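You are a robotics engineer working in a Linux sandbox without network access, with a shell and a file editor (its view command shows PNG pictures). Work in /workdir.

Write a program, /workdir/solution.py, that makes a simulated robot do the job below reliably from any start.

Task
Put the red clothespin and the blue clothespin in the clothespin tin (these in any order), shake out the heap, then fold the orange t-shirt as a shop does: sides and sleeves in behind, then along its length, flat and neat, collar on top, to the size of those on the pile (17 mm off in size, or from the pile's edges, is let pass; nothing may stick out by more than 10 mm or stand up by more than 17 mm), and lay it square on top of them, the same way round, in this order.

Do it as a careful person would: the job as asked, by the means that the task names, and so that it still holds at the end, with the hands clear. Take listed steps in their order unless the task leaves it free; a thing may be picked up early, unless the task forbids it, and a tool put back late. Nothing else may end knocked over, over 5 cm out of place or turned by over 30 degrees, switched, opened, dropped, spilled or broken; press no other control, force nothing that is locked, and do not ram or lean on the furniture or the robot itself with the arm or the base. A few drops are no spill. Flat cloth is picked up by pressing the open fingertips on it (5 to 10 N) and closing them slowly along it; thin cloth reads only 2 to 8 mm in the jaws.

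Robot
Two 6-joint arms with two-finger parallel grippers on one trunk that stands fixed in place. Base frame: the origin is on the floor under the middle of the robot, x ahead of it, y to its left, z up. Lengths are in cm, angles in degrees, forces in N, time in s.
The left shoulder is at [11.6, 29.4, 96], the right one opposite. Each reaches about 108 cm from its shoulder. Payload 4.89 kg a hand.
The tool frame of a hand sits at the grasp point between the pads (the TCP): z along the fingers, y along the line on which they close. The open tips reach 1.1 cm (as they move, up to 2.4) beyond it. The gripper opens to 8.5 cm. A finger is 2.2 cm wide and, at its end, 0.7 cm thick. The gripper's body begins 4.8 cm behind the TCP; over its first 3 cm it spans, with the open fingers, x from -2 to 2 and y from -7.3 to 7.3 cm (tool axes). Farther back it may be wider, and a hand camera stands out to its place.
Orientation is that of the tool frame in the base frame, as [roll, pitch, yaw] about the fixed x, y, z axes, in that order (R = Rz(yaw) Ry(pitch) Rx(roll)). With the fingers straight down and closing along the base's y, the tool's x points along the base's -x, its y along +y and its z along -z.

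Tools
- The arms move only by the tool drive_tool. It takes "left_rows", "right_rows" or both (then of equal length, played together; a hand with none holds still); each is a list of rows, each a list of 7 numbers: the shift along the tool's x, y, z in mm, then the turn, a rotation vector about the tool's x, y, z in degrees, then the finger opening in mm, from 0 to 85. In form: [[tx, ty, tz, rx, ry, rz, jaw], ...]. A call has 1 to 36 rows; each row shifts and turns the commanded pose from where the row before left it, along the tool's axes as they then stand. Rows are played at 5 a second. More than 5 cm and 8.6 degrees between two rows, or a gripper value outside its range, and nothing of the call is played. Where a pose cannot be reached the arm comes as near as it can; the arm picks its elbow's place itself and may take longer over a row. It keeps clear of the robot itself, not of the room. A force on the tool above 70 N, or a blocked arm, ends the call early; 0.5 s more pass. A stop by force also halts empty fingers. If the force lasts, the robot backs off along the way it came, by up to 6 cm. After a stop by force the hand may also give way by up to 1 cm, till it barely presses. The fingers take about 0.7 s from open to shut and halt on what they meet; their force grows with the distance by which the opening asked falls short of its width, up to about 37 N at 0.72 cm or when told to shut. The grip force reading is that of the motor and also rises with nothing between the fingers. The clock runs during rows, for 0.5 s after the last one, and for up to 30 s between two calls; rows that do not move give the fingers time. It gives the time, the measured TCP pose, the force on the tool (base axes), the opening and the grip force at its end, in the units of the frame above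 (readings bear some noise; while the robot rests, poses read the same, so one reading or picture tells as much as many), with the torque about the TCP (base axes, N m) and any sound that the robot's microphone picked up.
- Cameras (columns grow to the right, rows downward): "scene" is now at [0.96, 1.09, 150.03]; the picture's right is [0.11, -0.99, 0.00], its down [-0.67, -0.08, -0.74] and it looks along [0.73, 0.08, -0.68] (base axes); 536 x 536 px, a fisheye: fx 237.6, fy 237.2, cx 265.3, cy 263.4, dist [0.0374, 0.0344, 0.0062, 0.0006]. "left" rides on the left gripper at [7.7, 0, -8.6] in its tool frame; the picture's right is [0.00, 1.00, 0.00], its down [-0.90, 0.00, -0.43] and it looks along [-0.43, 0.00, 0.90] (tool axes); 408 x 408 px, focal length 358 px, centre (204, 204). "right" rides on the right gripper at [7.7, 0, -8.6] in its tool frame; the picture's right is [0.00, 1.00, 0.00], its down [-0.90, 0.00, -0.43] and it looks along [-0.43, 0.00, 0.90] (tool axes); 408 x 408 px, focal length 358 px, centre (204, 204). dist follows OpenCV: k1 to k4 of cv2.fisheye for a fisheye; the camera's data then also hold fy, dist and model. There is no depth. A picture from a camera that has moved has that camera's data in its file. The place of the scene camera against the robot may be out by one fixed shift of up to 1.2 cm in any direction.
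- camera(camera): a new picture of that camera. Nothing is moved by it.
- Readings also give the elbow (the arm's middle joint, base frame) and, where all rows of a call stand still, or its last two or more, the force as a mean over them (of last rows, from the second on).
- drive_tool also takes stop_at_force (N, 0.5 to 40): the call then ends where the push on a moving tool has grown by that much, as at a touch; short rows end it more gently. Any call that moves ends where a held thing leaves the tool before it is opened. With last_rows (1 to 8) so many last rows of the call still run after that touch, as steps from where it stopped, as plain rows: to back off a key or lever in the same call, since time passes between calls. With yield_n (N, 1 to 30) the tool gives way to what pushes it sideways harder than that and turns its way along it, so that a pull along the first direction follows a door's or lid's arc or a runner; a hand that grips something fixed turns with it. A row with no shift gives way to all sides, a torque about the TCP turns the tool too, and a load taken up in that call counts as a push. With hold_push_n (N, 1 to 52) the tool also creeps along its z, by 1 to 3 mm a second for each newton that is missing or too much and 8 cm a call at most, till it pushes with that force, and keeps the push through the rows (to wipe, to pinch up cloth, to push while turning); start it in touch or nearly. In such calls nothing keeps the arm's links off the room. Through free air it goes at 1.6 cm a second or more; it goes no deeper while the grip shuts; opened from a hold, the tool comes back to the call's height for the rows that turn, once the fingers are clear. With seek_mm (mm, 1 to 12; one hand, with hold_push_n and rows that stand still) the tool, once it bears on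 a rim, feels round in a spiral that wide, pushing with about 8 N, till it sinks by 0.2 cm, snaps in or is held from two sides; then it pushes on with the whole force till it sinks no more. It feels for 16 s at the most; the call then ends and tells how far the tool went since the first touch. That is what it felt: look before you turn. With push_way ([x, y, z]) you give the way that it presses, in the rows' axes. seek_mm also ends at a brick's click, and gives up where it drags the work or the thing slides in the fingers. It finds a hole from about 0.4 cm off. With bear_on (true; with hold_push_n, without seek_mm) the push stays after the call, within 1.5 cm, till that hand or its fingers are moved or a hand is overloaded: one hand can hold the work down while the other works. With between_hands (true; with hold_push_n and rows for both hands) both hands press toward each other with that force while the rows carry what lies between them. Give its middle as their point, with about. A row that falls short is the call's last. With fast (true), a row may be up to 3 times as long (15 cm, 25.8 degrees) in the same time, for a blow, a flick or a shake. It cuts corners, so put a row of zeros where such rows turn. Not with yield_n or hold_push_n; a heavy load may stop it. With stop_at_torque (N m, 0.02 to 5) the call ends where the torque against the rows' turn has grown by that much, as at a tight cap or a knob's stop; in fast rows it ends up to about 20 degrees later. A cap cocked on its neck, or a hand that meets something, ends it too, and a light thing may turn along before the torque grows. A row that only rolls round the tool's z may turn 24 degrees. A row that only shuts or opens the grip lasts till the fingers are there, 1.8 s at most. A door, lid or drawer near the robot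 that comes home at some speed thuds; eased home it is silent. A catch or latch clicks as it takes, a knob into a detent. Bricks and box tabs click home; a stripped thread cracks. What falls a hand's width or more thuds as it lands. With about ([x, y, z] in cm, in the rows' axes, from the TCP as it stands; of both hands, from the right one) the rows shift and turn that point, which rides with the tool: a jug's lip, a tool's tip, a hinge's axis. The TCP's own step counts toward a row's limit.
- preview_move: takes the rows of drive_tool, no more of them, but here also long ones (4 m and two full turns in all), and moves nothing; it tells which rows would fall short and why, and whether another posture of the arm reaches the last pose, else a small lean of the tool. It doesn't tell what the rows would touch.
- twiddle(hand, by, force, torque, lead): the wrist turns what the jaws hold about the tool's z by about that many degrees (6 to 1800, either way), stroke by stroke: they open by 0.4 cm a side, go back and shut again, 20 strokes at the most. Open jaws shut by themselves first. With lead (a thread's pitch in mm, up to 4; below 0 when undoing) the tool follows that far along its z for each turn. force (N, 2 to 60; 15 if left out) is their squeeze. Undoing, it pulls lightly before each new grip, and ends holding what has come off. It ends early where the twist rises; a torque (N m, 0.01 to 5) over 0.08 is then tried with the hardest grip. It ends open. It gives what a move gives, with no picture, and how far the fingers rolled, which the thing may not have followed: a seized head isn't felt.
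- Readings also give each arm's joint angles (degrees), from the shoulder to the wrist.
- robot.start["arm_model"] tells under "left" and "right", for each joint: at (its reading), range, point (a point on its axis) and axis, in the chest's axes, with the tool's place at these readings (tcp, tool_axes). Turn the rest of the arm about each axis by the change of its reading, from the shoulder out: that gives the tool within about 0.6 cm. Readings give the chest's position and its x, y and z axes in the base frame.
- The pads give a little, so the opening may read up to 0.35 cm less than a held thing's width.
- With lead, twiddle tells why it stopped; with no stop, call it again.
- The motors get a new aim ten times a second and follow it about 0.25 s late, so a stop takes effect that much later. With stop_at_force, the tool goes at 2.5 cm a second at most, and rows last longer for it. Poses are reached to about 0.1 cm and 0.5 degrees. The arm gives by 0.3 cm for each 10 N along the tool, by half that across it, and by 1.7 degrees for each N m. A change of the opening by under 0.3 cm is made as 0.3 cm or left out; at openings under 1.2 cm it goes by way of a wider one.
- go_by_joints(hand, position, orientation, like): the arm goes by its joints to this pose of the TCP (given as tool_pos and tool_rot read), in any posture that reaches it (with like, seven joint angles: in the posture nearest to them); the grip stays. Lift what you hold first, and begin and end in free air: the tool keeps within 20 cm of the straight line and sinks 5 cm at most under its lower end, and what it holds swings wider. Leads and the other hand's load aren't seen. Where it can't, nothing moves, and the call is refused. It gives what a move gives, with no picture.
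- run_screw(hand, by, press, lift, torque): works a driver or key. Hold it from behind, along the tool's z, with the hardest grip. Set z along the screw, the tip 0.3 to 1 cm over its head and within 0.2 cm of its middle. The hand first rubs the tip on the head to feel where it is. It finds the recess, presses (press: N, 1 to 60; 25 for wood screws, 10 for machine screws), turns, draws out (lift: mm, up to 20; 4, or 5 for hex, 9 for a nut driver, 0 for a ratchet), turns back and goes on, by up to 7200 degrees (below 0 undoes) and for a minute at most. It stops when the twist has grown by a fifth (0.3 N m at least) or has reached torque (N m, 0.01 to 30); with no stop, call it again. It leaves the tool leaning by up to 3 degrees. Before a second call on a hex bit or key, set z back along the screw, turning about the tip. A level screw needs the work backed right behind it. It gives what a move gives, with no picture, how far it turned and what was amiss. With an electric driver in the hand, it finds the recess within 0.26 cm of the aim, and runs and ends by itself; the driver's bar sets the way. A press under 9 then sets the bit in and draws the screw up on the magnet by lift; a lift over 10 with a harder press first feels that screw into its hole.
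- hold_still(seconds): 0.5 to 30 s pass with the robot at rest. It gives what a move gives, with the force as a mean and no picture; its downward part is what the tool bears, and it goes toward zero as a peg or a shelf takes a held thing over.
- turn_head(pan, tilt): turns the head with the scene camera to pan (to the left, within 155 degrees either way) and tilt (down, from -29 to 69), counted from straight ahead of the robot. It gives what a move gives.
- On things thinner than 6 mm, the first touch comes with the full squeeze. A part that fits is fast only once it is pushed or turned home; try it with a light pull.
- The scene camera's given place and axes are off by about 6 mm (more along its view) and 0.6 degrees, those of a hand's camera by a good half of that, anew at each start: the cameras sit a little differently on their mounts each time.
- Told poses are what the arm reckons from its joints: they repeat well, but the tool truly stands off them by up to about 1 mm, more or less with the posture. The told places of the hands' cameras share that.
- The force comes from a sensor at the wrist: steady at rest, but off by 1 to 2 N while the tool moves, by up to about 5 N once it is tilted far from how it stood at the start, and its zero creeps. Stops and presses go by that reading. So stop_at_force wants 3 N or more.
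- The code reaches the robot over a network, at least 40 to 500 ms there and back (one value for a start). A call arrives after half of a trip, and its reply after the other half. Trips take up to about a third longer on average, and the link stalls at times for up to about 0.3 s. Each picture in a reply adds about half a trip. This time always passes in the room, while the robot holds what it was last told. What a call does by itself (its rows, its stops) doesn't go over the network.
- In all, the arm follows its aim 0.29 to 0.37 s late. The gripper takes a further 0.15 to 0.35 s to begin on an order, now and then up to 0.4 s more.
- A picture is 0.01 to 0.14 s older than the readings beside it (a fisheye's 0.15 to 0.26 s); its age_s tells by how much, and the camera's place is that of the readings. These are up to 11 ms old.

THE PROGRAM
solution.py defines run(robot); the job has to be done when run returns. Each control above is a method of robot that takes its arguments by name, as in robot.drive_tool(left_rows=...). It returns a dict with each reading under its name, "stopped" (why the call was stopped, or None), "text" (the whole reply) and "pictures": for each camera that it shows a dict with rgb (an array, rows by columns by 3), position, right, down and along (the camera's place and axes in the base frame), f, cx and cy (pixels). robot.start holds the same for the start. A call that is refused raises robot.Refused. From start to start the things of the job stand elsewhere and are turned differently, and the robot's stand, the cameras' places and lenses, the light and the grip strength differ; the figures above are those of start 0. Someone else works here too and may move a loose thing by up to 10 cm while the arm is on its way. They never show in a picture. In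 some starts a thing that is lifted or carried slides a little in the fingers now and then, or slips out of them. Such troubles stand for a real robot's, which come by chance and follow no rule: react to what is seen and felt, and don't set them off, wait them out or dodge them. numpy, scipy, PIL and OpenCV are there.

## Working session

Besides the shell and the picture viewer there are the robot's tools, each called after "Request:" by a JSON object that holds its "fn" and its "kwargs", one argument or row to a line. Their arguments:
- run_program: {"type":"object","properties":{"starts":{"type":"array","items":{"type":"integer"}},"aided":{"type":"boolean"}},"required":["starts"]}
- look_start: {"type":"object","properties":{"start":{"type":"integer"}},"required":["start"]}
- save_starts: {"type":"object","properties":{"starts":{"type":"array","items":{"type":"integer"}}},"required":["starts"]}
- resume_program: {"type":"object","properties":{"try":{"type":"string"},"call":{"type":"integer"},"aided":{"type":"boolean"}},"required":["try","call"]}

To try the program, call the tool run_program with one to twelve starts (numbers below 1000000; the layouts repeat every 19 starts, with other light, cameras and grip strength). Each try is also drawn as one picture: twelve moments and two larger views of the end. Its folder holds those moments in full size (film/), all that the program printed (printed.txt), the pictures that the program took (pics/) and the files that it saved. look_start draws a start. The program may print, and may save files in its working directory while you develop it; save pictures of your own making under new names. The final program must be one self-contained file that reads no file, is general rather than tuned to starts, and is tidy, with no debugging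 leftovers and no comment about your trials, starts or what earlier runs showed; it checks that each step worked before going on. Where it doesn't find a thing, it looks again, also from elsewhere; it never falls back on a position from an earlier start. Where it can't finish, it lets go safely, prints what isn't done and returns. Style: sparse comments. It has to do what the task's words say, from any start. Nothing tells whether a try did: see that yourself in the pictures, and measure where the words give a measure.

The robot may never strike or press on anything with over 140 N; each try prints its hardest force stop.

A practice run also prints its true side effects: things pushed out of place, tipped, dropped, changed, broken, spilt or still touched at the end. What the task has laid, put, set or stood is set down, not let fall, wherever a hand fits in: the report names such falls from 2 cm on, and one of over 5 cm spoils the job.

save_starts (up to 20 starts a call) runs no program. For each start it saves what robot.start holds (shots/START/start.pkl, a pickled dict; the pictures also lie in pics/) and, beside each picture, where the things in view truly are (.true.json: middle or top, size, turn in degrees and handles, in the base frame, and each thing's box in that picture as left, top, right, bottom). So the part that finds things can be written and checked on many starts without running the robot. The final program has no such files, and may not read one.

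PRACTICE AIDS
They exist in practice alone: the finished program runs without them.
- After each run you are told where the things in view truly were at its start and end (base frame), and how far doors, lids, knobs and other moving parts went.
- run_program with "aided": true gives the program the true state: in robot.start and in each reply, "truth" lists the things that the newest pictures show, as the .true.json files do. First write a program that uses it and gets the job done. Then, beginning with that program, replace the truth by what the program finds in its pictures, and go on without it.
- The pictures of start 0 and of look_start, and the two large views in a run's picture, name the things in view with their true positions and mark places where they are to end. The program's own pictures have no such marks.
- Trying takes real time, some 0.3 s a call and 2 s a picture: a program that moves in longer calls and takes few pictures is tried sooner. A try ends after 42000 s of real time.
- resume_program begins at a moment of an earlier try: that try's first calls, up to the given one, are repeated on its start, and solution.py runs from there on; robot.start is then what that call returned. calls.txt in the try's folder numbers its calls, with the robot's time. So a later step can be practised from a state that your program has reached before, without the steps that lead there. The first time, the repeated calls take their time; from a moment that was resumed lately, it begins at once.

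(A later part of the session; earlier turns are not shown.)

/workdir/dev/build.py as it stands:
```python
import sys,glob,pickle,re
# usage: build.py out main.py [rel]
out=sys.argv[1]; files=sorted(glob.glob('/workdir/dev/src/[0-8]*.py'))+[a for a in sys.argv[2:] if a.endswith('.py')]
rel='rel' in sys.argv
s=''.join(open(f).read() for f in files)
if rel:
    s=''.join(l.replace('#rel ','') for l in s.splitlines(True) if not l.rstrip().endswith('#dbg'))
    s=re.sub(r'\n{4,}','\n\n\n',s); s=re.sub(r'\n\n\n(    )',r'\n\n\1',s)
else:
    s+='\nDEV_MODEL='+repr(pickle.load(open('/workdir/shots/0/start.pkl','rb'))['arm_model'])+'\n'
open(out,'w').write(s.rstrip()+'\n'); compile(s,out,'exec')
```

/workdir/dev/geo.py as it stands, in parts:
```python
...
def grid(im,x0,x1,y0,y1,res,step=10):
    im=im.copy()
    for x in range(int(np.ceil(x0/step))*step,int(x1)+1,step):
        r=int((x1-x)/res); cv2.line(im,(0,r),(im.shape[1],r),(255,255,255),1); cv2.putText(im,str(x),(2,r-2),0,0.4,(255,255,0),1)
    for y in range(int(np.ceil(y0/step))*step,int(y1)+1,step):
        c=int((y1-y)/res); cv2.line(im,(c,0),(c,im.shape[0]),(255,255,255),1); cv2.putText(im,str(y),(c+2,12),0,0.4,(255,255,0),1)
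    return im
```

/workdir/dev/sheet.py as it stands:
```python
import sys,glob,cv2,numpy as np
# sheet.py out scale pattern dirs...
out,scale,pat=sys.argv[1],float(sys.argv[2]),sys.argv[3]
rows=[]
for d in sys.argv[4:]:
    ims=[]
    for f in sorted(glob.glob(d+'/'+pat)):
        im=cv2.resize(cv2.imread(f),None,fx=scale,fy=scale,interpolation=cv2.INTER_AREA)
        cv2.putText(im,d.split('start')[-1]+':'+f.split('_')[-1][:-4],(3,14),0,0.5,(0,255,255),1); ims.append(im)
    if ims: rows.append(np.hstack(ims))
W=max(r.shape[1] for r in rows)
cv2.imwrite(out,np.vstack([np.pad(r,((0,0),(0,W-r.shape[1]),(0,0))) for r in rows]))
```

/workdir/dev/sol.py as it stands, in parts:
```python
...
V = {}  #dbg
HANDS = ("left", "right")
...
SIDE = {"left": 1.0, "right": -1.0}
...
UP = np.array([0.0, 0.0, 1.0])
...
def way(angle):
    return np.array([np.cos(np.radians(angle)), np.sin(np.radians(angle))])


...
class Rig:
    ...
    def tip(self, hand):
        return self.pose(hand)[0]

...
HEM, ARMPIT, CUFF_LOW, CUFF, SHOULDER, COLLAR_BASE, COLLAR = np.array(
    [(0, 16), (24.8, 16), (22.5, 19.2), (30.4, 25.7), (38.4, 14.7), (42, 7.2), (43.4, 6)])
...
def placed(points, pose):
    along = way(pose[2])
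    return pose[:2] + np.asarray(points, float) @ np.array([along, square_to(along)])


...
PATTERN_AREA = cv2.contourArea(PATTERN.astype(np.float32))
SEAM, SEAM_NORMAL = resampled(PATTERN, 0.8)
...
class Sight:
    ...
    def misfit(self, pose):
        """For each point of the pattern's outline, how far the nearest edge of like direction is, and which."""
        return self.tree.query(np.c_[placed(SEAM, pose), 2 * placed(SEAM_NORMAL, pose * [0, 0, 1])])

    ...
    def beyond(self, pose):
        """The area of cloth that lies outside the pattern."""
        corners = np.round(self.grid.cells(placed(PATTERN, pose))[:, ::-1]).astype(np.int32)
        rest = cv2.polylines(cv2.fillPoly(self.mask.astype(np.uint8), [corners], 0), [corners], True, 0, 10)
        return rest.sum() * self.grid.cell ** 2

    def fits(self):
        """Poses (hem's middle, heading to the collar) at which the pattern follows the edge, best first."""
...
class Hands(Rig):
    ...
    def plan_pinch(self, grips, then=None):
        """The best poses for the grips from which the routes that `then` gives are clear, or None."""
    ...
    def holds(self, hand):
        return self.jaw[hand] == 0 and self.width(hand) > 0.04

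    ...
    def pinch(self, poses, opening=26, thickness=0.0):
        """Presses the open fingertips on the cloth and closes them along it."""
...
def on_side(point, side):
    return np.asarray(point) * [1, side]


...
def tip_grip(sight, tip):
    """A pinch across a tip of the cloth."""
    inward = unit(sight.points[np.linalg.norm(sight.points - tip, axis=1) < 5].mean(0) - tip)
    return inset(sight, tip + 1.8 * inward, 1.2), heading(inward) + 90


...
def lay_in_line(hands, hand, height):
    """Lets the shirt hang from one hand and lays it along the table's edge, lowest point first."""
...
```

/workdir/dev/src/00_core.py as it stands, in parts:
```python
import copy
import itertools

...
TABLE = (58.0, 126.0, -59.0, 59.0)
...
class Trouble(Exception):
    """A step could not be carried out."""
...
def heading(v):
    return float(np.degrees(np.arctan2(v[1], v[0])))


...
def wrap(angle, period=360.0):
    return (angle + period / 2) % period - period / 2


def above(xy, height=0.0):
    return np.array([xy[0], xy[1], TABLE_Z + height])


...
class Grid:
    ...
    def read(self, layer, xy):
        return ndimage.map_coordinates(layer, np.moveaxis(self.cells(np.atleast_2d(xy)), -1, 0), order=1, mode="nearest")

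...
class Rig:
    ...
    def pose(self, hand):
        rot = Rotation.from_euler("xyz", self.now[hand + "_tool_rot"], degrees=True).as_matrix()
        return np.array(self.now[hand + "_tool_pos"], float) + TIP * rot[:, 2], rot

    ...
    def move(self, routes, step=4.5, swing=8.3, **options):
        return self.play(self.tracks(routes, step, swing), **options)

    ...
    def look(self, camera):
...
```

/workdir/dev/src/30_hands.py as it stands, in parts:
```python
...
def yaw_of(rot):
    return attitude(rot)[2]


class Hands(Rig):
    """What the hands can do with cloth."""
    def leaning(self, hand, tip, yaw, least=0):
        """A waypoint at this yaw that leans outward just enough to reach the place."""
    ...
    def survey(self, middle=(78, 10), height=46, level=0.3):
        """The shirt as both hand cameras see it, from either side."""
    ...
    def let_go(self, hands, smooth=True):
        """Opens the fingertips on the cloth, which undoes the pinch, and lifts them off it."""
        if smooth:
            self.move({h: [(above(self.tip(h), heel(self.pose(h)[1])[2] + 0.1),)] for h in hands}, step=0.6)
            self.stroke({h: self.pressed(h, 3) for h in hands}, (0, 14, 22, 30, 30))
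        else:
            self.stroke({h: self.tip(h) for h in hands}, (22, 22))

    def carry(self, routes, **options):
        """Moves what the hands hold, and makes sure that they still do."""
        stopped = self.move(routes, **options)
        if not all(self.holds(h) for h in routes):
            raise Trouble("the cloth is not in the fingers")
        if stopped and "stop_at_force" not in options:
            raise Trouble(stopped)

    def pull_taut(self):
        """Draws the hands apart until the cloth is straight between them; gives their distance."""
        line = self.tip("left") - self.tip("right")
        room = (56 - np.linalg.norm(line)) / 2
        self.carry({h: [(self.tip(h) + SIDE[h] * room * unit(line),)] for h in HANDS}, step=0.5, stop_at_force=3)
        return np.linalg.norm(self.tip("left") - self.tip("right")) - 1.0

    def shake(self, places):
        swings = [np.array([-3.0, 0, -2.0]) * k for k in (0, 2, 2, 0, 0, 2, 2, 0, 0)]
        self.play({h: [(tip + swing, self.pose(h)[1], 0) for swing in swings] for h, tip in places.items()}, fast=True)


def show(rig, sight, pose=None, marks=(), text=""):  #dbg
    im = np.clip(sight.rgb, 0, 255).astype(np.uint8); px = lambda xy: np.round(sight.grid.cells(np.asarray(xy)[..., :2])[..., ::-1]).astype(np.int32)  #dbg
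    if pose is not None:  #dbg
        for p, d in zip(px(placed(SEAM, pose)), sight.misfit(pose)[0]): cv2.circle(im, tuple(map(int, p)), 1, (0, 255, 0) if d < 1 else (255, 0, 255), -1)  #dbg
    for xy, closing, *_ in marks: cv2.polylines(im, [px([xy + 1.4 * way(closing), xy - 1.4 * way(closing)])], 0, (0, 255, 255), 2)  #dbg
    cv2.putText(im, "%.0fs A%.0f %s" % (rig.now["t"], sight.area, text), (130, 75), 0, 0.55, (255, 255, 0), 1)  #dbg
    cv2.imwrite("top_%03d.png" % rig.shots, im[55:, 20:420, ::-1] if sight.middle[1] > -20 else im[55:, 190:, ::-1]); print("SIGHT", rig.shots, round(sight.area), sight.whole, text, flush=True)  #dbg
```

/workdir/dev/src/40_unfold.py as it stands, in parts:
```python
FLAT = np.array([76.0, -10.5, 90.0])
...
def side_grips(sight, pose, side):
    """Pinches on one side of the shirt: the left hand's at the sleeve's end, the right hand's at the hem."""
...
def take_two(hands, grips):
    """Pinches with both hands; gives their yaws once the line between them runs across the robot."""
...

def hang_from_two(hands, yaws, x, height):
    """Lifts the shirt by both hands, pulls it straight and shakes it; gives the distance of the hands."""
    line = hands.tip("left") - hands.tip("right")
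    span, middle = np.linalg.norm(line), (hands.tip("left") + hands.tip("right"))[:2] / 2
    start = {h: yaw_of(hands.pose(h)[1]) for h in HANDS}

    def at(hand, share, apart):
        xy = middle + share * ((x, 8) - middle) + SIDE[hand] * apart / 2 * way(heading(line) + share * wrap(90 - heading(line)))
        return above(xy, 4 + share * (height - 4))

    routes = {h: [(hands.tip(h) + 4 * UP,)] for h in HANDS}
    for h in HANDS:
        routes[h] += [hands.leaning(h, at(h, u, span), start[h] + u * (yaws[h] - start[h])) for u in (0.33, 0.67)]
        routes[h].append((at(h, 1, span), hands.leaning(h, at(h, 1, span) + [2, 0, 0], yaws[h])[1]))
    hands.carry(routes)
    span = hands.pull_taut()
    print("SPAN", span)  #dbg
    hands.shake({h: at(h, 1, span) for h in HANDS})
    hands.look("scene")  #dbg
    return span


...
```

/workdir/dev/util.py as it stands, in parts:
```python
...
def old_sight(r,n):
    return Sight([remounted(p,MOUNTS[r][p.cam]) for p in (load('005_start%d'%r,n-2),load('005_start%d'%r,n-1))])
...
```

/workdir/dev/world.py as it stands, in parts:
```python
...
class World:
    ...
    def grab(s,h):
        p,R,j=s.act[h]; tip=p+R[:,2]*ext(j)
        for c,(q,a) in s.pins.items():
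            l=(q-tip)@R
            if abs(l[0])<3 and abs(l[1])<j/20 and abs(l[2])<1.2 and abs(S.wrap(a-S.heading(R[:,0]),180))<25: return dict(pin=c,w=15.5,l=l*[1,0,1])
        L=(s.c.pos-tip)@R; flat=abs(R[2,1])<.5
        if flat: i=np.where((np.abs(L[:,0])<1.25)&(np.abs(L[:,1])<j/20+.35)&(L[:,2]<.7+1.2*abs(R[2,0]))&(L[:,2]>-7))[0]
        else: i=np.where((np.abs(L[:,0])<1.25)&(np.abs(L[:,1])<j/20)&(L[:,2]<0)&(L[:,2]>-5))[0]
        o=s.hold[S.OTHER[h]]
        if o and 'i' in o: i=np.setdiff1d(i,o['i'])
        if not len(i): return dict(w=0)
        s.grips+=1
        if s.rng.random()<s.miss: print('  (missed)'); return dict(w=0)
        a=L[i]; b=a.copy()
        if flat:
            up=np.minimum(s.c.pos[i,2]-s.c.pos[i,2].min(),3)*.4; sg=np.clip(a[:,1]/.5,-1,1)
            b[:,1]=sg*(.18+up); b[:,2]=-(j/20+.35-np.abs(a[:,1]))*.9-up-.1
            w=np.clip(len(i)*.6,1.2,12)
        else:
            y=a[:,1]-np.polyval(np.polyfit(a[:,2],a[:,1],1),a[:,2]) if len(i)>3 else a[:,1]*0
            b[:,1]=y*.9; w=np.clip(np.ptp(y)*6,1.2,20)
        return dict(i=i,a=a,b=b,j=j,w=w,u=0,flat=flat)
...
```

View /tmp/o.png

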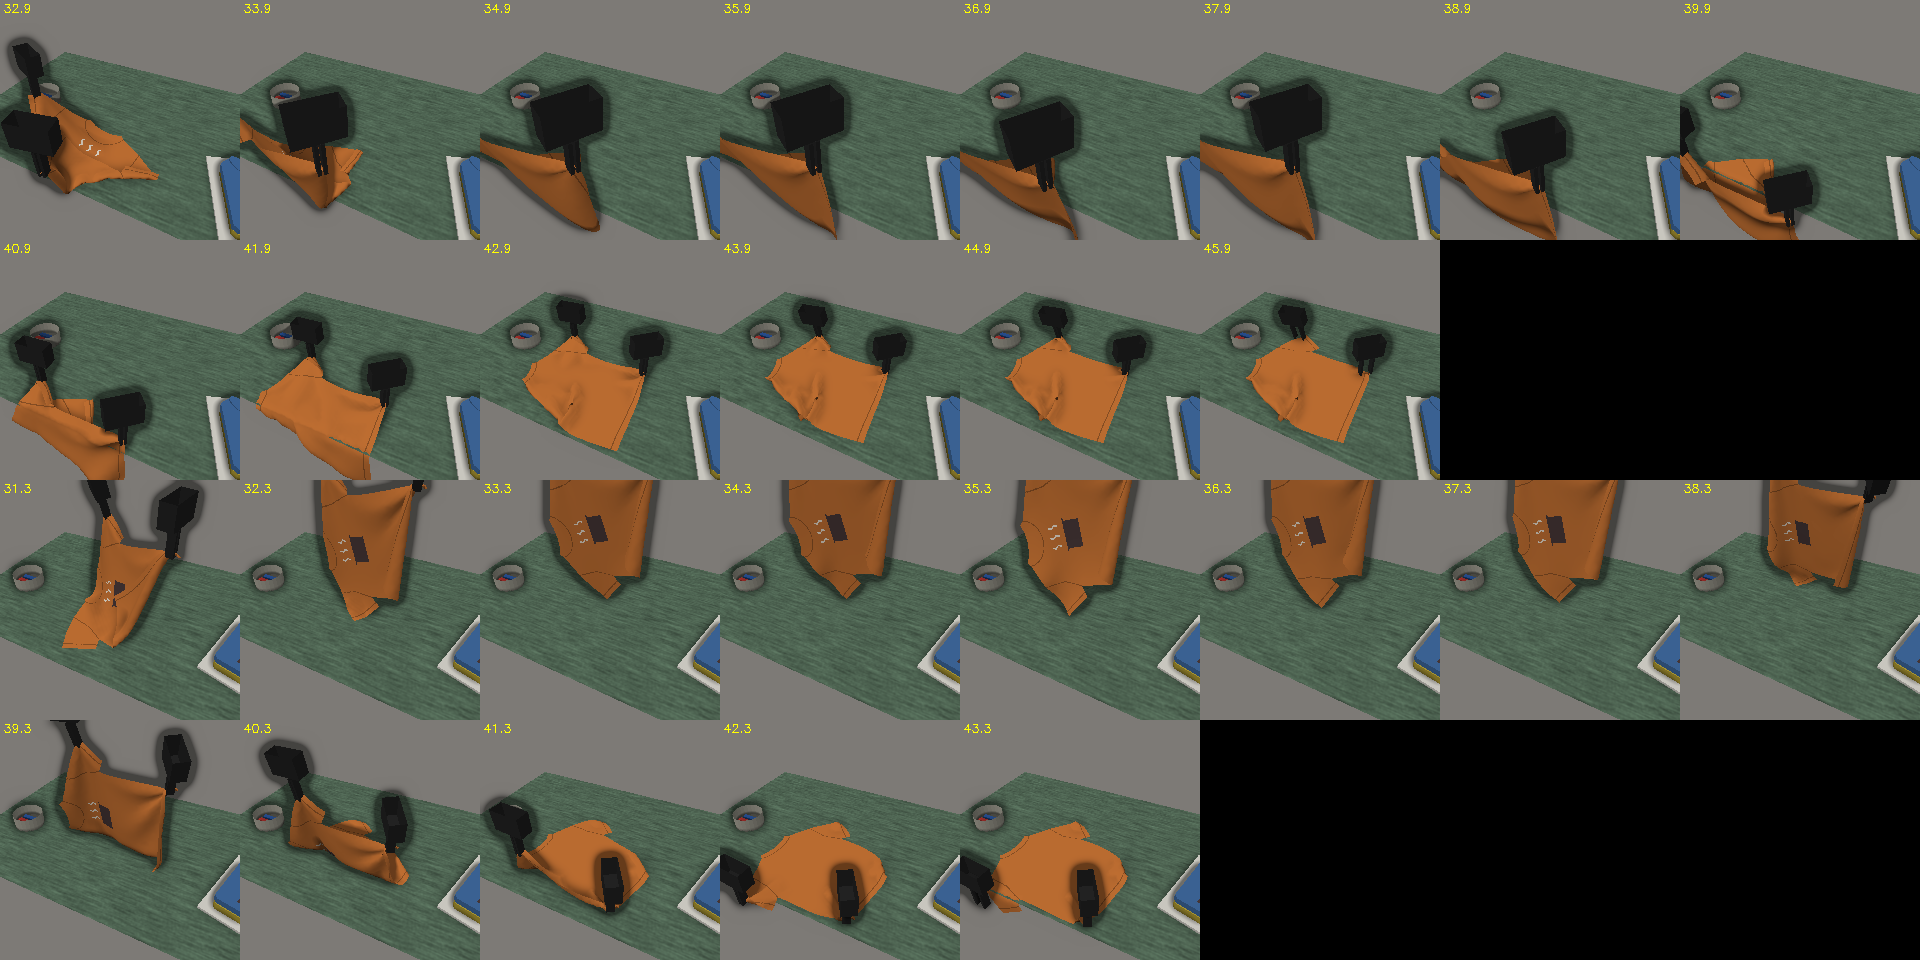

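```bash
cd /workdir; python3 - <<'E'
s=open('/workdir/dev/src/40_unfold.py').read()
a=s.index("def hang_from_two")
s=s[:a]+'''def hang_from_two(hands, yaws, x, height, tilt=0.0):
    """Lifts the shirt by both hands, pulls it straight and shakes it; gives the distance of the hands."""
    line = hands.tip("left") - hands.tip("right")
    span, middle = np.linalg.norm(line), (hands.tip("left") + hands.tip("right"))[:2] / 2
    start = {h: yaw_of(hands.pose(h)[1]) for h in HANDS}

    def at(hand, share, apart):
        level, rise = way(share * tilt)
        arm = SIDE[hand] * apart / 2 * np.r_[level * way(heading(line) + share * wrap(90 - heading(line))), rise]
        return above(middle + share * ((x, 7) - middle), 4 + share * (height - 4)) + arm

    routes = {h: [(hands.tip(h) + 4 * UP,)] for h in HANDS}
    for h in HANDS:
        routes[h] += [hands.leaning(h, at(h, u, span), start[h] + u * (yaws[h] - start[h])) for u in (0.33, 0.67)]
        routes[h].append((at(h, 1, span), hands.leaning(h, at(h, 1, span) + [2, 0, 2], yaws[h])[1]))
    hands.carry(routes)
    span = hands.pull_taut()
    print("SPAN", span)  #dbg
    hands.shake({h: at(h, 1, span - 0.5) for h in HANDS})
    hands.look("scene")  #dbg
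    return span


def spread(hands, grips):
    """Shakes the shirt out between both hands and lays it toward the robot."""
    yaws = take_two(hands, grips)
    span = hang_from_two(hands, yaws, 96, 36)
    hands.carry({h: [hands.leaning(h, above((62, 10 + SIDE[h] * span / 2), 1.5), yaws[h])] for h in HANDS})
    hands.let_go(HANDS, smooth=False)


def lay_sideways(hands, grips, side):
    """Shakes the shirt out by one side and lays it face down, collar to the left."""
    yaws = take_two(hands, grips)
    tilt = V.get("tilt", 16)
    span = hang_from_two(hands, yaws, *((90, 45) if side > 0 else (48, 42)), tilt)
    length, lead = span * way(tilt)
    routes = {}
    for h, y, ahead in (("left", FLAT[1] + 2 + length, lead), ("right", FLAT[1] + 2, 0)):
        x = FLAT[0] - side * (15 + ahead)
        if side > 0:
            path = [(FLAT[0] + 26, 40 + ahead), (FLAT[0] + V.get("kick", 17), 33 + ahead), (x + ahead, 1 + ahead), (x, 1)]
        else:
            path = [(50, 4 + ahead), (60 + ahead, V.get("drag", 4)), (x - 3, 3), (x, 1)]
        routes[h] = [hands.leaning(h, above((along, y), height), yaws[h] + tilt * side) for along, height in path]
    hands.carry(routes, step=V.get("lay", 3.5))
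    hands.let_go(HANDS, smooth=side < 0 and V.get("smooth", True))
'''
open('/workdir/dev/src/40_unfold.py','w').write(s)
s=open('/workdir/dev/src/30_hands.py').read()
s=s.replace('self.tip("right")) - 1.0','self.tip("right")) - V.get("slack", 1.0)')
open('/workdir/dev/src/30_hands.py','w').write(s)
E
cat > /tmp/x2.py <<'E'
def flatness(c):
    P=c.pos; m=(np.abs(c.uv[:,0])<16.1); A=c.uv[m][:,::-1]; B=P[m,:2]; a,b=A.mean(0),B.mean(0); U,_,W=np.linalg.svd((A-a).T@(B-b)); e=np.linalg.norm((c.uv[:,::-1]-a)@U@W+b-P[:,:2],axis=1)
    far=(~m)&(P[:,0]>80)
    return 'rms %.2f max %.1f farsleeve %.1f'%(np.sqrt((e[m]**2).mean()),e[m].max(),e[far].max())
def experiment(robot,k):
    h=Hands(robot); c=robot.c
    P=placed(c.uv[:,::-1],np.array([76,-10,90.])); P[:,0]=np.where(P[:,0]<60,120-P[:,0],P[:,0]); c.set(np.c_[P,np.where(c.uv[:,0]>16,74.6,74.2)])
    V.update([dict(),dict(tilt=8),dict(tilt=22),dict(slack=2),dict(lay=2),dict(lay=4.8),dict(kick=19,drag=2),dict(kick=14,drag=8)][k//4%8]); side=1 if k%2 else -1
    sight=h.survey(); sc,pose=sight.fits()[0]
    lay_sideways(h,side_grips(sight,pose,-1),side)
    sight=h.survey(); sc,pose=sight.fits()[0]; show(h,sight,pose,(),'%.0f'%sc)
    return side,V,flatness(c)
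E
python3 dev/sim.py /tmp/x2.py "state='flat',pins_done=True" {0..31} 2>&1 | sort -n | cut -d' ' -f1,6-
```

```text
0 (-1, {}, 'rms 0.47 max 1.2 farsleeve 0.6') []
1 (1, {}, 'rms 0.87 max 1.7 farsleeve 5.1') []
2 (-1, {}, 'rms 0.58 max 1.4 farsleeve 0.8') []
3 (1, {}, 'rms 0.85 max 1.6 farsleeve 5.0') []
4 (-1, {'tilt': 8}, 'rms 0.91 max 3.0 farsleeve 1.1') []
5 (1, {'tilt': 8}, 'rms 0.87 max 1.8 farsleeve 13.7') []
6 (-1, {'tilt': 8}, 'rms 0.96 max 3.1 farsleeve 1.2') []
7 (1, {'tilt': 8}, 'rms 0.90 max 1.9 farsleeve 13.2') []
8 (-1, {'tilt': 22}, 'rms 1.65 max 12.1 farsleeve 6.0') []
9 (1, {'tilt': 22}, 'rms 1.97 max 6.8 farsleeve 1.5') []
10 (-1, {'tilt': 22}, 'rms 1.30 max 10.4 farsleeve 4.9') []
11 (1, {'tilt': 22}, 'rms 2.13 max 5.3 farsleeve 1.7') []
12 (-1, {'slack': 2}, 'rms 0.60 max 1.3 farsleeve 0.9') []
13 (1, {'slack': 2}, 'rms 0.79 max 1.4 farsleeve 6.4') []
14 (-1, {'slack': 2}, 'rms 0.78 max 6.7 farsleeve 0.9') []
15 (1, {'slack': 2}, 'rms 0.89 max 1.6 farsleeve 7.2') []
16 (-1, {'lay': 2}, 'rms 0.54 max 1.3 farsleeve 0.7') []
17 (1, {'lay': 2}, 'rms 0.89 max 1.8 farsleeve 6.3') []
18 (-1, {'lay': 2}, 'rms 0.56 max 1.4 farsleeve 0.8') []
19 (1, {'lay': 2}, 'rms 0.87 max 1.7 farsleeve 5.4') []
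20 (-1, {'lay': 4.8}, 'rms 0.48 max 1.2 farsleeve 0.7') []
21 (1, {'lay': 4.8}, 'rms 0.82 max 1.6 farsleeve 1.7') []
22 (-1, {'lay': 4.8}, 'rms 0.53 max 1.3 farsleeve 0.7') []
23 (1, {'lay': 4.8}, 'rms 0.82 max 1.5 farsleeve 2.5') []
24 (-1, {'kick': 19, 'drag': 2}, 'rms 0.46 max 1.1 farsleeve 0.6') []
25 (1, {'kick': 19, 'drag': 2}, 'rms 0.94 max 1.8 farsleeve 5.7') []
26 (-1, {'kick': 19, 'drag': 2}, 'rms 0.53 max 1.3 farsleeve 0.7') []
27 (1, {'kick': 19, 'drag': 2}, 'rms 0.88 max 1.7 farsleeve 4.2') []
28 (-1, {'kick': 14, 'drag': 8}, 'rms 0.45 max 1.1 farsleeve 0.6') []
29 (1, {'kick': 14, 'drag': 8}, 'rms 0.86 max 1.7 farsleeve 4.3') []
30 (-1, {'kick': 14, 'drag': 8}, 'rms 0.51 max 1.2 farsleeve 0.7') []
31 (1, {'kick': 14, 'drag': 8}, 'rms 0.83 max 1.6 farsleeve 4.1') []
```

```bash
cd /workdir; python3 - <<'E'
s=open('/workdir/dev/src/40_unfold.py').read()
s=s.replace('V.get("tilt", 16)','V.get("tilt", 15)').replace('(FLAT[0] + 26, 40 + ahead), (FLAT[0] + V.get("kick", 17), 33 + ahead)','(FLAT[0] + 28, 42 + ahead), (FLAT[0] + 17, 33 + ahead)').replace('V.get("drag", 4)','3').replace('V.get("lay", 3.5)','4.8')
s+='''

def matched(sight, pose, start, end, side):
    """The share of a stretch of the pattern's outline that the cloth's edge follows."""
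    distance = sight.misfit(pose)[0]
    points = on_side(SEAM, side)
    between = np.linalg.norm(points - start, axis=1) + np.linalg.norm(points - end, axis=1) < np.linalg.norm(end - start) + 0.3
    return np.mean(distance[between] < 1.3)


def open_sides(sight, fits):
    """Sides of the shirt that show a flat sleeve and the hem's corner, as (pose, side), best first."""
    sides = []
    for score, pose in fits[:6]:
        for side in (1, -1):
            cuff, top = matched(sight, pose, CUFF_LOW, CUFF, side), matched(sight, pose, CUFF, COLLAR_BASE, side)
            hem, pit = sight.grid.read(sight.depth, placed(on_side([HEM, ARMPIT + (-4.5, 1.5)], side), pose))
            print("   side", round(score), pose.round(), side, "cuff %.2f top %.2f hem %.1f pit %.1f beyond %.0f" % (cuff, top, hem, pit, sight.beyond(pose))) if cuff + top > 0.8 else 0  #dbg
            if min(cuff, top) > 0.35 and score + 20 * (cuff + top) > 62 and hem > -10 and pit < 0 and sight.beyond(pose) < 60:
                sides.append((score + 20 * (cuff + top) + hem, pose, side))
    return [(pose, side) for _, pose, side in sorted(sides, key=lambda entry: -entry[0])]


def face_up(sight):
    return len(sight.ink) * sight.grid.cell ** 2 > 1.0


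def lies_ready(sight, pose, leeway):
    """Whether the shirt lies flat and face down with its collar to the left; the near sleeve may hang."""
    outline = placed(SEAM, pose)
    misses = np.abs(sight.grid.read(sight.depth, outline[(outline[:, 0] > TABLE[0] + 1) & (SEAM[:, 1] < HEM[1] + 0.5)]))
    print("   ready?", pose.round(1), "mean %.2f max %.1f" % (misses.mean(), misses.max()), face_up(sight))  #dbg
    placed_well = abs(wrap(pose[2] - FLAT[2])) < 15 and np.abs(pose[:2] - FLAT[:2]).max() < 7
    return placed_well and not face_up(sight) and misses.mean() < 0.6 * leeway and misses.max() < 3.5 * leeway


def tips_of(sight):
    """The corners of the outline's hull."""
    return cv2.approxPolyDP(cv2.convexHull(sight.edge.astype(np.float32)), 1.5, True)[:, 0].astype(float)


def put_down(hands):
    """Lays whatever the hands still hold on the table and opens them."""
    holding = [h for h in HANDS if hands.holds(h)]
    if len(holding) == 1:
        with contextlib.suppress(Trouble):
            return lay_in_line(hands, holding[0], 52 if holding[0] == "left" else 42)
    if holding:
        middle = np.mean([hands.tip(h)[:2] for h in holding], 0)
        hands.move({h: [hands.leaning(h, above(hands.tip(h)[:2] - middle + (84, 8), z), yaw_of(hands.pose(h)[1])) for z in (12, 3)] for h in holding})
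        hands.let_go(holding, smooth=False)


def shake_out(hands):
    """Works the shirt open until it lies ready for folding; gives its sight and pose."""
    middle, held, hung = (80, 6), [], 0
    for attempt in range(V.get("rounds", 16)):
        sight = hands.survey(middle)
        if not sight.whole:
            sight = hands.survey(sight.middle)
        fits = sight.fits() if sight.area > 0.4 * PATTERN_AREA else []
        if fits and lies_ready(sight, fits[0][1], 1 + 0.12 * max(attempt - 4, 0)):
            return sight, fits[0][1]
        sides = [(pose, side, side_grips(sight, pose, side)) for pose, side in open_sides(sight, fits)]
        sides = [entry for entry in sides if all(hands.plan_pinch({h: grip}) for h, grip in entry[2].items())]
        tips = tips_of(sight)
        fresh = [tip for tip in tips if all(np.linalg.norm(tip - xy) > 10 for xy in held)] or list(tips)
        ends = sorted(max(itertools.product(fresh, tips), key=lambda pair: np.linalg.norm(pair[0] - pair[1])), key=lambda xy: -xy[1])
        grips = {h: tip_grip(sight, end) for h, end in zip(HANDS, ends)}
        wide = np.linalg.norm(ends[0] - ends[1]) > 38 and all(hands.plan_pinch({h: grips[h]}) for h in HANDS)
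        try:
            if sides:
                pose, side, grips = sides[0]
                show(hands, sight, pose, grips.values(), "side %d up %d" % (side, face_up(sight)))  #dbg
                lay_sideways(hands, grips, -side if face_up(sight) else side)
            elif wide and (hung >= 2 or sight.area > 0.5 * PATTERN_AREA and not hung):
                show(hands, sight, None, grips.values(), "spread")  #dbg
                spread(hands, grips)
            else:
                origin = np.mean(held, 0) if held else sight.middle
                choices = ({h: tip_grip(sight, tip)} for h in HANDS for tip in sorted(fresh, key=lambda xy: -np.linalg.norm(xy - origin)))
                grips = next(filter(hands.plan_pinch, choices), None)
                if grips is None:
                    break
                show(hands, sight, None, grips.values(), "line")  #dbg
                hands.pinch(hands.plan_pinch(grips), opening=30)
                hand = next(iter(grips))
                lay_in_line(hands, hand, 54 if hand == "left" else 42)
            held, hung = [hands.tip(h)[:2] for h in grips], hung + 1 if len(grips) == 1 else 0
        except Trouble as trouble:
            print("Starting over:", trouble)
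            put_down(hands)
            held, hung = [], 0
        middle = (70, 22) if hung else (78, 10)
    raise Trouble("the t-shirt did not come to lie open")
'''
open('/workdir/dev/src/40_unfold.py','w').write(s)
s=open('/workdir/dev/src/00_core.py').read().replace("import copy\n","import contextlib\nimport copy\n",1)
open('/workdir/dev/src/00_core.py','w').write(s)
E
python3 dev/build.py dev/sol.py; cat > /tmp/a.py <<'E'
import sys;sys.path.insert(0,'/workdir/dev')
from util import *
for r in range(12):
    for f in sorted(glob.glob('runs/005_start%d/top_*'%r))[2:]:
        n=int(f[-7:-4]); s=old_sight(r,n); F=s.fits(); o=open_sides(s,F)
        if o: print(r,n,round(s.area),len(o),o[0], face_up(s))
E
python3 /tmp/a.py | cut -c1-130 | grep -v "side [12][0-9] "
cat > /tmp/x3.py <<'E'
def flatness(c):
    P=c.pos; m=(np.abs(c.uv[:,0])<16.1); A=c.uv[m][:,::-1]; B=P[m,:2]; a,b=A.mean(0),B.mean(0); U,_,W=np.linalg.svd((A-a).T@(B-b)); e=np.linalg.norm((c.uv[:,::-1]-a)@U@W+b-P[:,:2],axis=1)
    far=(~m)&(P[:,0]>80)
    return 'rms %.2f max %.1f farsleeve %.1f'%(np.sqrt((e[m]**2).mean()),e[m].max(),e[far].max())
def experiment(robot,k):
    h=Hands(robot); V['rounds']=10; s,p=shake_out(h); show(h,s,p,(),'ready'); return flatness(robot.c)
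E
python3 dev/sim.py /tmp/x3.py "pins_done=True" {0..9}; python3 dev/sheet.py /tmp/o.png 0.48 'top_*.png' /tmp/m/start{0..9}
```

```text
   side 31 [ 68. -13.  64.] 1 cuff 0.79 top 0.89 hem -7.5 pit -0.0 beyond 2
1 15 1019 1 (array([ 68.3296228 , -12.69713821,  64.47307987]), 1) False
   side 33 [61. -7. 52.] 1 cuff 1.00 top 1.00 hem -7.7 pit -0.3 beyond 2
1 20 813 1 (array([60.79430188, -6.52202527, 51.55601796]), 1) False
   side 31 [43.  4. 24.] -1 cuff 1.00 top 0.82 hem -11.5 pit 1.6 beyond 16
   side 53 [ 49.  25. 318.] 1 cuff 0.71 top 0.86 hem -2.3 pit -1.0 beyond 0
   side 51 [ 47.  22. 333.] -1 cuff 0.62 top 1.00 hem -8.4 pit -4.2 beyond 0
2 15 907 2 (array([ 48.80382051,  24.87263733, 317.79915483]), 1) False
   side 31 [100.  14. 197.] -1 cuff 1.00 top 0.96 hem -11.5 pit -2.4 beyond 10
   side 47 [49.  1. 43.] -1 cuff 1.00 top 1.00 hem -5.4 pit -2.4 beyond 0
   side 40 [48.  4. 39.] -1 cuff 1.00 top 1.00 hem -3.6 pit -1.4 beyond 0
   side 35 [ 88.  18. 180.] 1 cuff 0.71 top 0.11 hem -0.5 pit 0.8 beyond 5
3 12 829 2 (array([49.19002607,  1.04089765, 42.58753147]), -1) True
3 16 774 1 (array([43.20157415, -2.29001901, 38.56511966]), -1) False
   side 34 [ 60.  35. 312.] -1 cuff 1.00 top 0.96 hem -8.4 pit -0.2 beyond 6
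   side 30 [101.  23. 213.] -1 cuff 0.92 top 1.00 hem -9.0 pit 1.0 beyond 23
3 20 923 1 (array([ 60.27749015,  35.23372238, 312.22599988]), -1) True
   side 34 [ 99.  37. 201.] -1 cuff 0.08 top 1.00 hem -25.0 pit -5.2 beyond 5
   side 30 [100.  35. 187.] 1 cuff 0.79 top 0.50 hem -22.8 pit -2.7 beyond 7
   side 57 [53. -4. 50.] -1 cuff 1.00 top 1.00 hem -5.7 pit -2.5 beyond 0
   side 42 [52.  2. 39.] -1 cuff 1.00 top 0.61 hem -0.8 pit -0.9 beyond 0
   side 31 [ 90.  18. 187.] 1 cuff 0.86 top 0.14 hem -0.1 pit 0.8 beyond 12
4 12 901 2 (array([53.23652314, -3.65404942, 49.60778977]), -1) True
   side 41 [ 53.  30. 309.] 1 cuff 1.00 top 1.00 hem -8.9 pit -2.4 beyond 6
   side 38 [ 51.  26. 315.] 1 cuff 1.00 top 1.00 hem -5.7 pit -1.4 beyond 0
   side 33 [ 51.  27. 332.] -1 cuff 0.23 top 0.93 hem -9.5 pit -3.6 beyond 5
7 12 832 2 (array([ 53.3573254 ,  30.2320664 , 308.75932424]), 1) False
   side 30 [ 43.  25. 316.] 1 cuff 0.93 top 1.00 hem -8.5 pit -0.6 beyond 25
7 16 705 1 (array([ 43.37881648,  25.25954108, 316.48451437]), 1) False
   side 32 [101.  33. 182.] 1 cuff 0.86 top 0.93 hem -22.0 pit -2.5 beyond 3
   side 48 [50. -3. 45.] -1 cuff 1.00 top 1.00 hem -2.1 pit -1.5 beyond 0
   side 34 [49. -2. 35.] 1 cuff 0.43 top 0.93 hem -10.2 pit -7.0 beyond 2
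8 12 854 1 (array([50.2762027 , -3.28535327, 44.66244468]), -1) True
   side 32 [ 49.  21. 331.] 1 cuff 0.93 top 1.00 hem -7.4 pit 0.4 beyond 27
9 20 678 1 (array([ 40.93685912,  20.71854053, 331.83822036]), 1) False
   side 31 [ 99.  20. 208.] -1 cuff 1.00 top 0.93 hem -6.4 pit 1.1 beyond 22
   side 31 [ 52.  15. 343.] 1 cuff 0.71 top 0.61 hem -4.7 pit -0.1 beyond 2
   side 44 [ 55.  29. 311.] 1 cuff 1.00 top 1.00 hem -9.5 pit -3.3 beyond 1
   side 31 [ 54.  18. 330.] 1 cuff 0.79 top 0.36 hem -1.2 pit -0.9 beyond 8
   side 30 [ 52.  26. 334.] -1 cuff 0.15 top 0.96 hem -10.4 pit -2.0 beyond 29
11 12 889 1 (array([ 54.71272963,  28.83004554, 310.86960528]), 1) False1 t246 busy153 real88 grips13 EXC Trouble('the t-shirt did not come to lie open') @shake_out []
0 t243 busy148 real90 grips13 EXC Trouble('the t-shirt did not come to lie open') @shake_out []
2 t245 busy153 real84 grips16 EXC Trouble('the t-shirt did not come to lie open') @shake_out []
3 t242 busy148 real88 grips13 EXC Trouble('the t-shirt did not come to lie open') @shake_out []
4 t246 busy149 real86 grips14 EXC Trouble('the t-shirt did not come to lie open') @shake_out []
5 t237 busy148 real102 grips13 EXC Trouble('the t-shirt did not come to lie open') @shake_out []
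6 t237 busy146 real91 grips14 EXC Trouble('the t-shirt did not come to lie open') @shake_out []
7 t240 busy150 real88 grips16 EXC Trouble('the t-shirt did not come to lie open') @shake_out []
8 t253 busy163 real102 grips13 EXC Trouble('the t-shirt did not come to lie open') @shake_out []
9 t238 busy146 real92 grips14 EXC Trouble('the t-shirt did not come to lie open') @shake_out []
```

View /tmp/o.png

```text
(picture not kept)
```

```bash
cd /workdir; python3 - <<'E'
s=open('/workdir/dev/world.py').read()
s=s.replace("        s.grips+=1\n","""        s.grips+=1; cl=[]
        for u in s.c.uv[i]:
            if all(np.linalg.norm(u-v)>5 for v in cl): cl.append(u)
        print('GRAB',h,[u.round().astype(int).tolist() for u in cl])
""")
open('/workdir/dev/world.py','w').write(s)
E
sed -i "s/V\['rounds'\]=10/V['rounds']=3/" /tmp/x3.py; FILM=1 python3 dev/sim.py /tmp/x3.py "pins_done=True" {0..9} 2>/dev/null; for k in {0..9}; do echo $k $(grep -E "GRAB|SPAN" /tmp/m/start$k/log.txt | cut -c6-50 | sed 's/\(\..\)[0-9]*/\1/'); done; cp /tmp/m/start5/film.png /tmp/o.png
```

```text
0 left [[-22, 26]] left [[16, 3], [24, 32], [18, 36], [18, 30]] left [[16, 3], [24, 32], [10, 1], [18, 29], [ right [[-25, 31]] 40.3
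1 left [[6, 0], [1, 1]] left [[-5, 43]] left [[-2, 42], [-8, 41]] right [[16, 0], [-13, 0], [13, 5]] 39.3
2 left [[15, 38]] left [[-13, 0]] left [[-16, 1]] right [[25, 29], [6, 43]] 46.1
3 left [[16, 0]] left [[-24, 32]] left [[-22, 34], [-22, 28]] right [[16, 1]] 44.9
4 left [[16, 0], [8, 41], [4, 42], [-7, 39]] left [[-16, 11], [-16, 6]] left [[-16, 15], [-16, 6], [-13, 0]] right [[25, 29]] 41.8
5 left [[16, 12], [11, 40], [12, 33]] left [[-24, 32], [-23, 27], [-16, 4]] left [[-24, 32], [-23, 27], [-16, 6]] right [[24, 28], [23, 33]] 43.9
6 left [[-16, 12]] left [[25, 29]] left [[24, 28], [23, 33]] right [[-16, 11], [-21, 32]] 41.9
7 left [[5, 43], [-4, 42], [0, 39]] left [[13, 0]] left [[16, 3]] right [[-16, 38], [-19, 33]] 45.0
8 left [[16, 1], [-25, 31], [9, 0]] left [[15, 38], [10, 41]] left [[16, 38], [11, 40], [17, 33]] right [[-16, 1]] 44.4
9 left [[6, 6], [10, 10]] left [[-5, 43], [-19, 36]] left [[-8, 41], [-17, 37]] right [[16, 1]] 44.2
```

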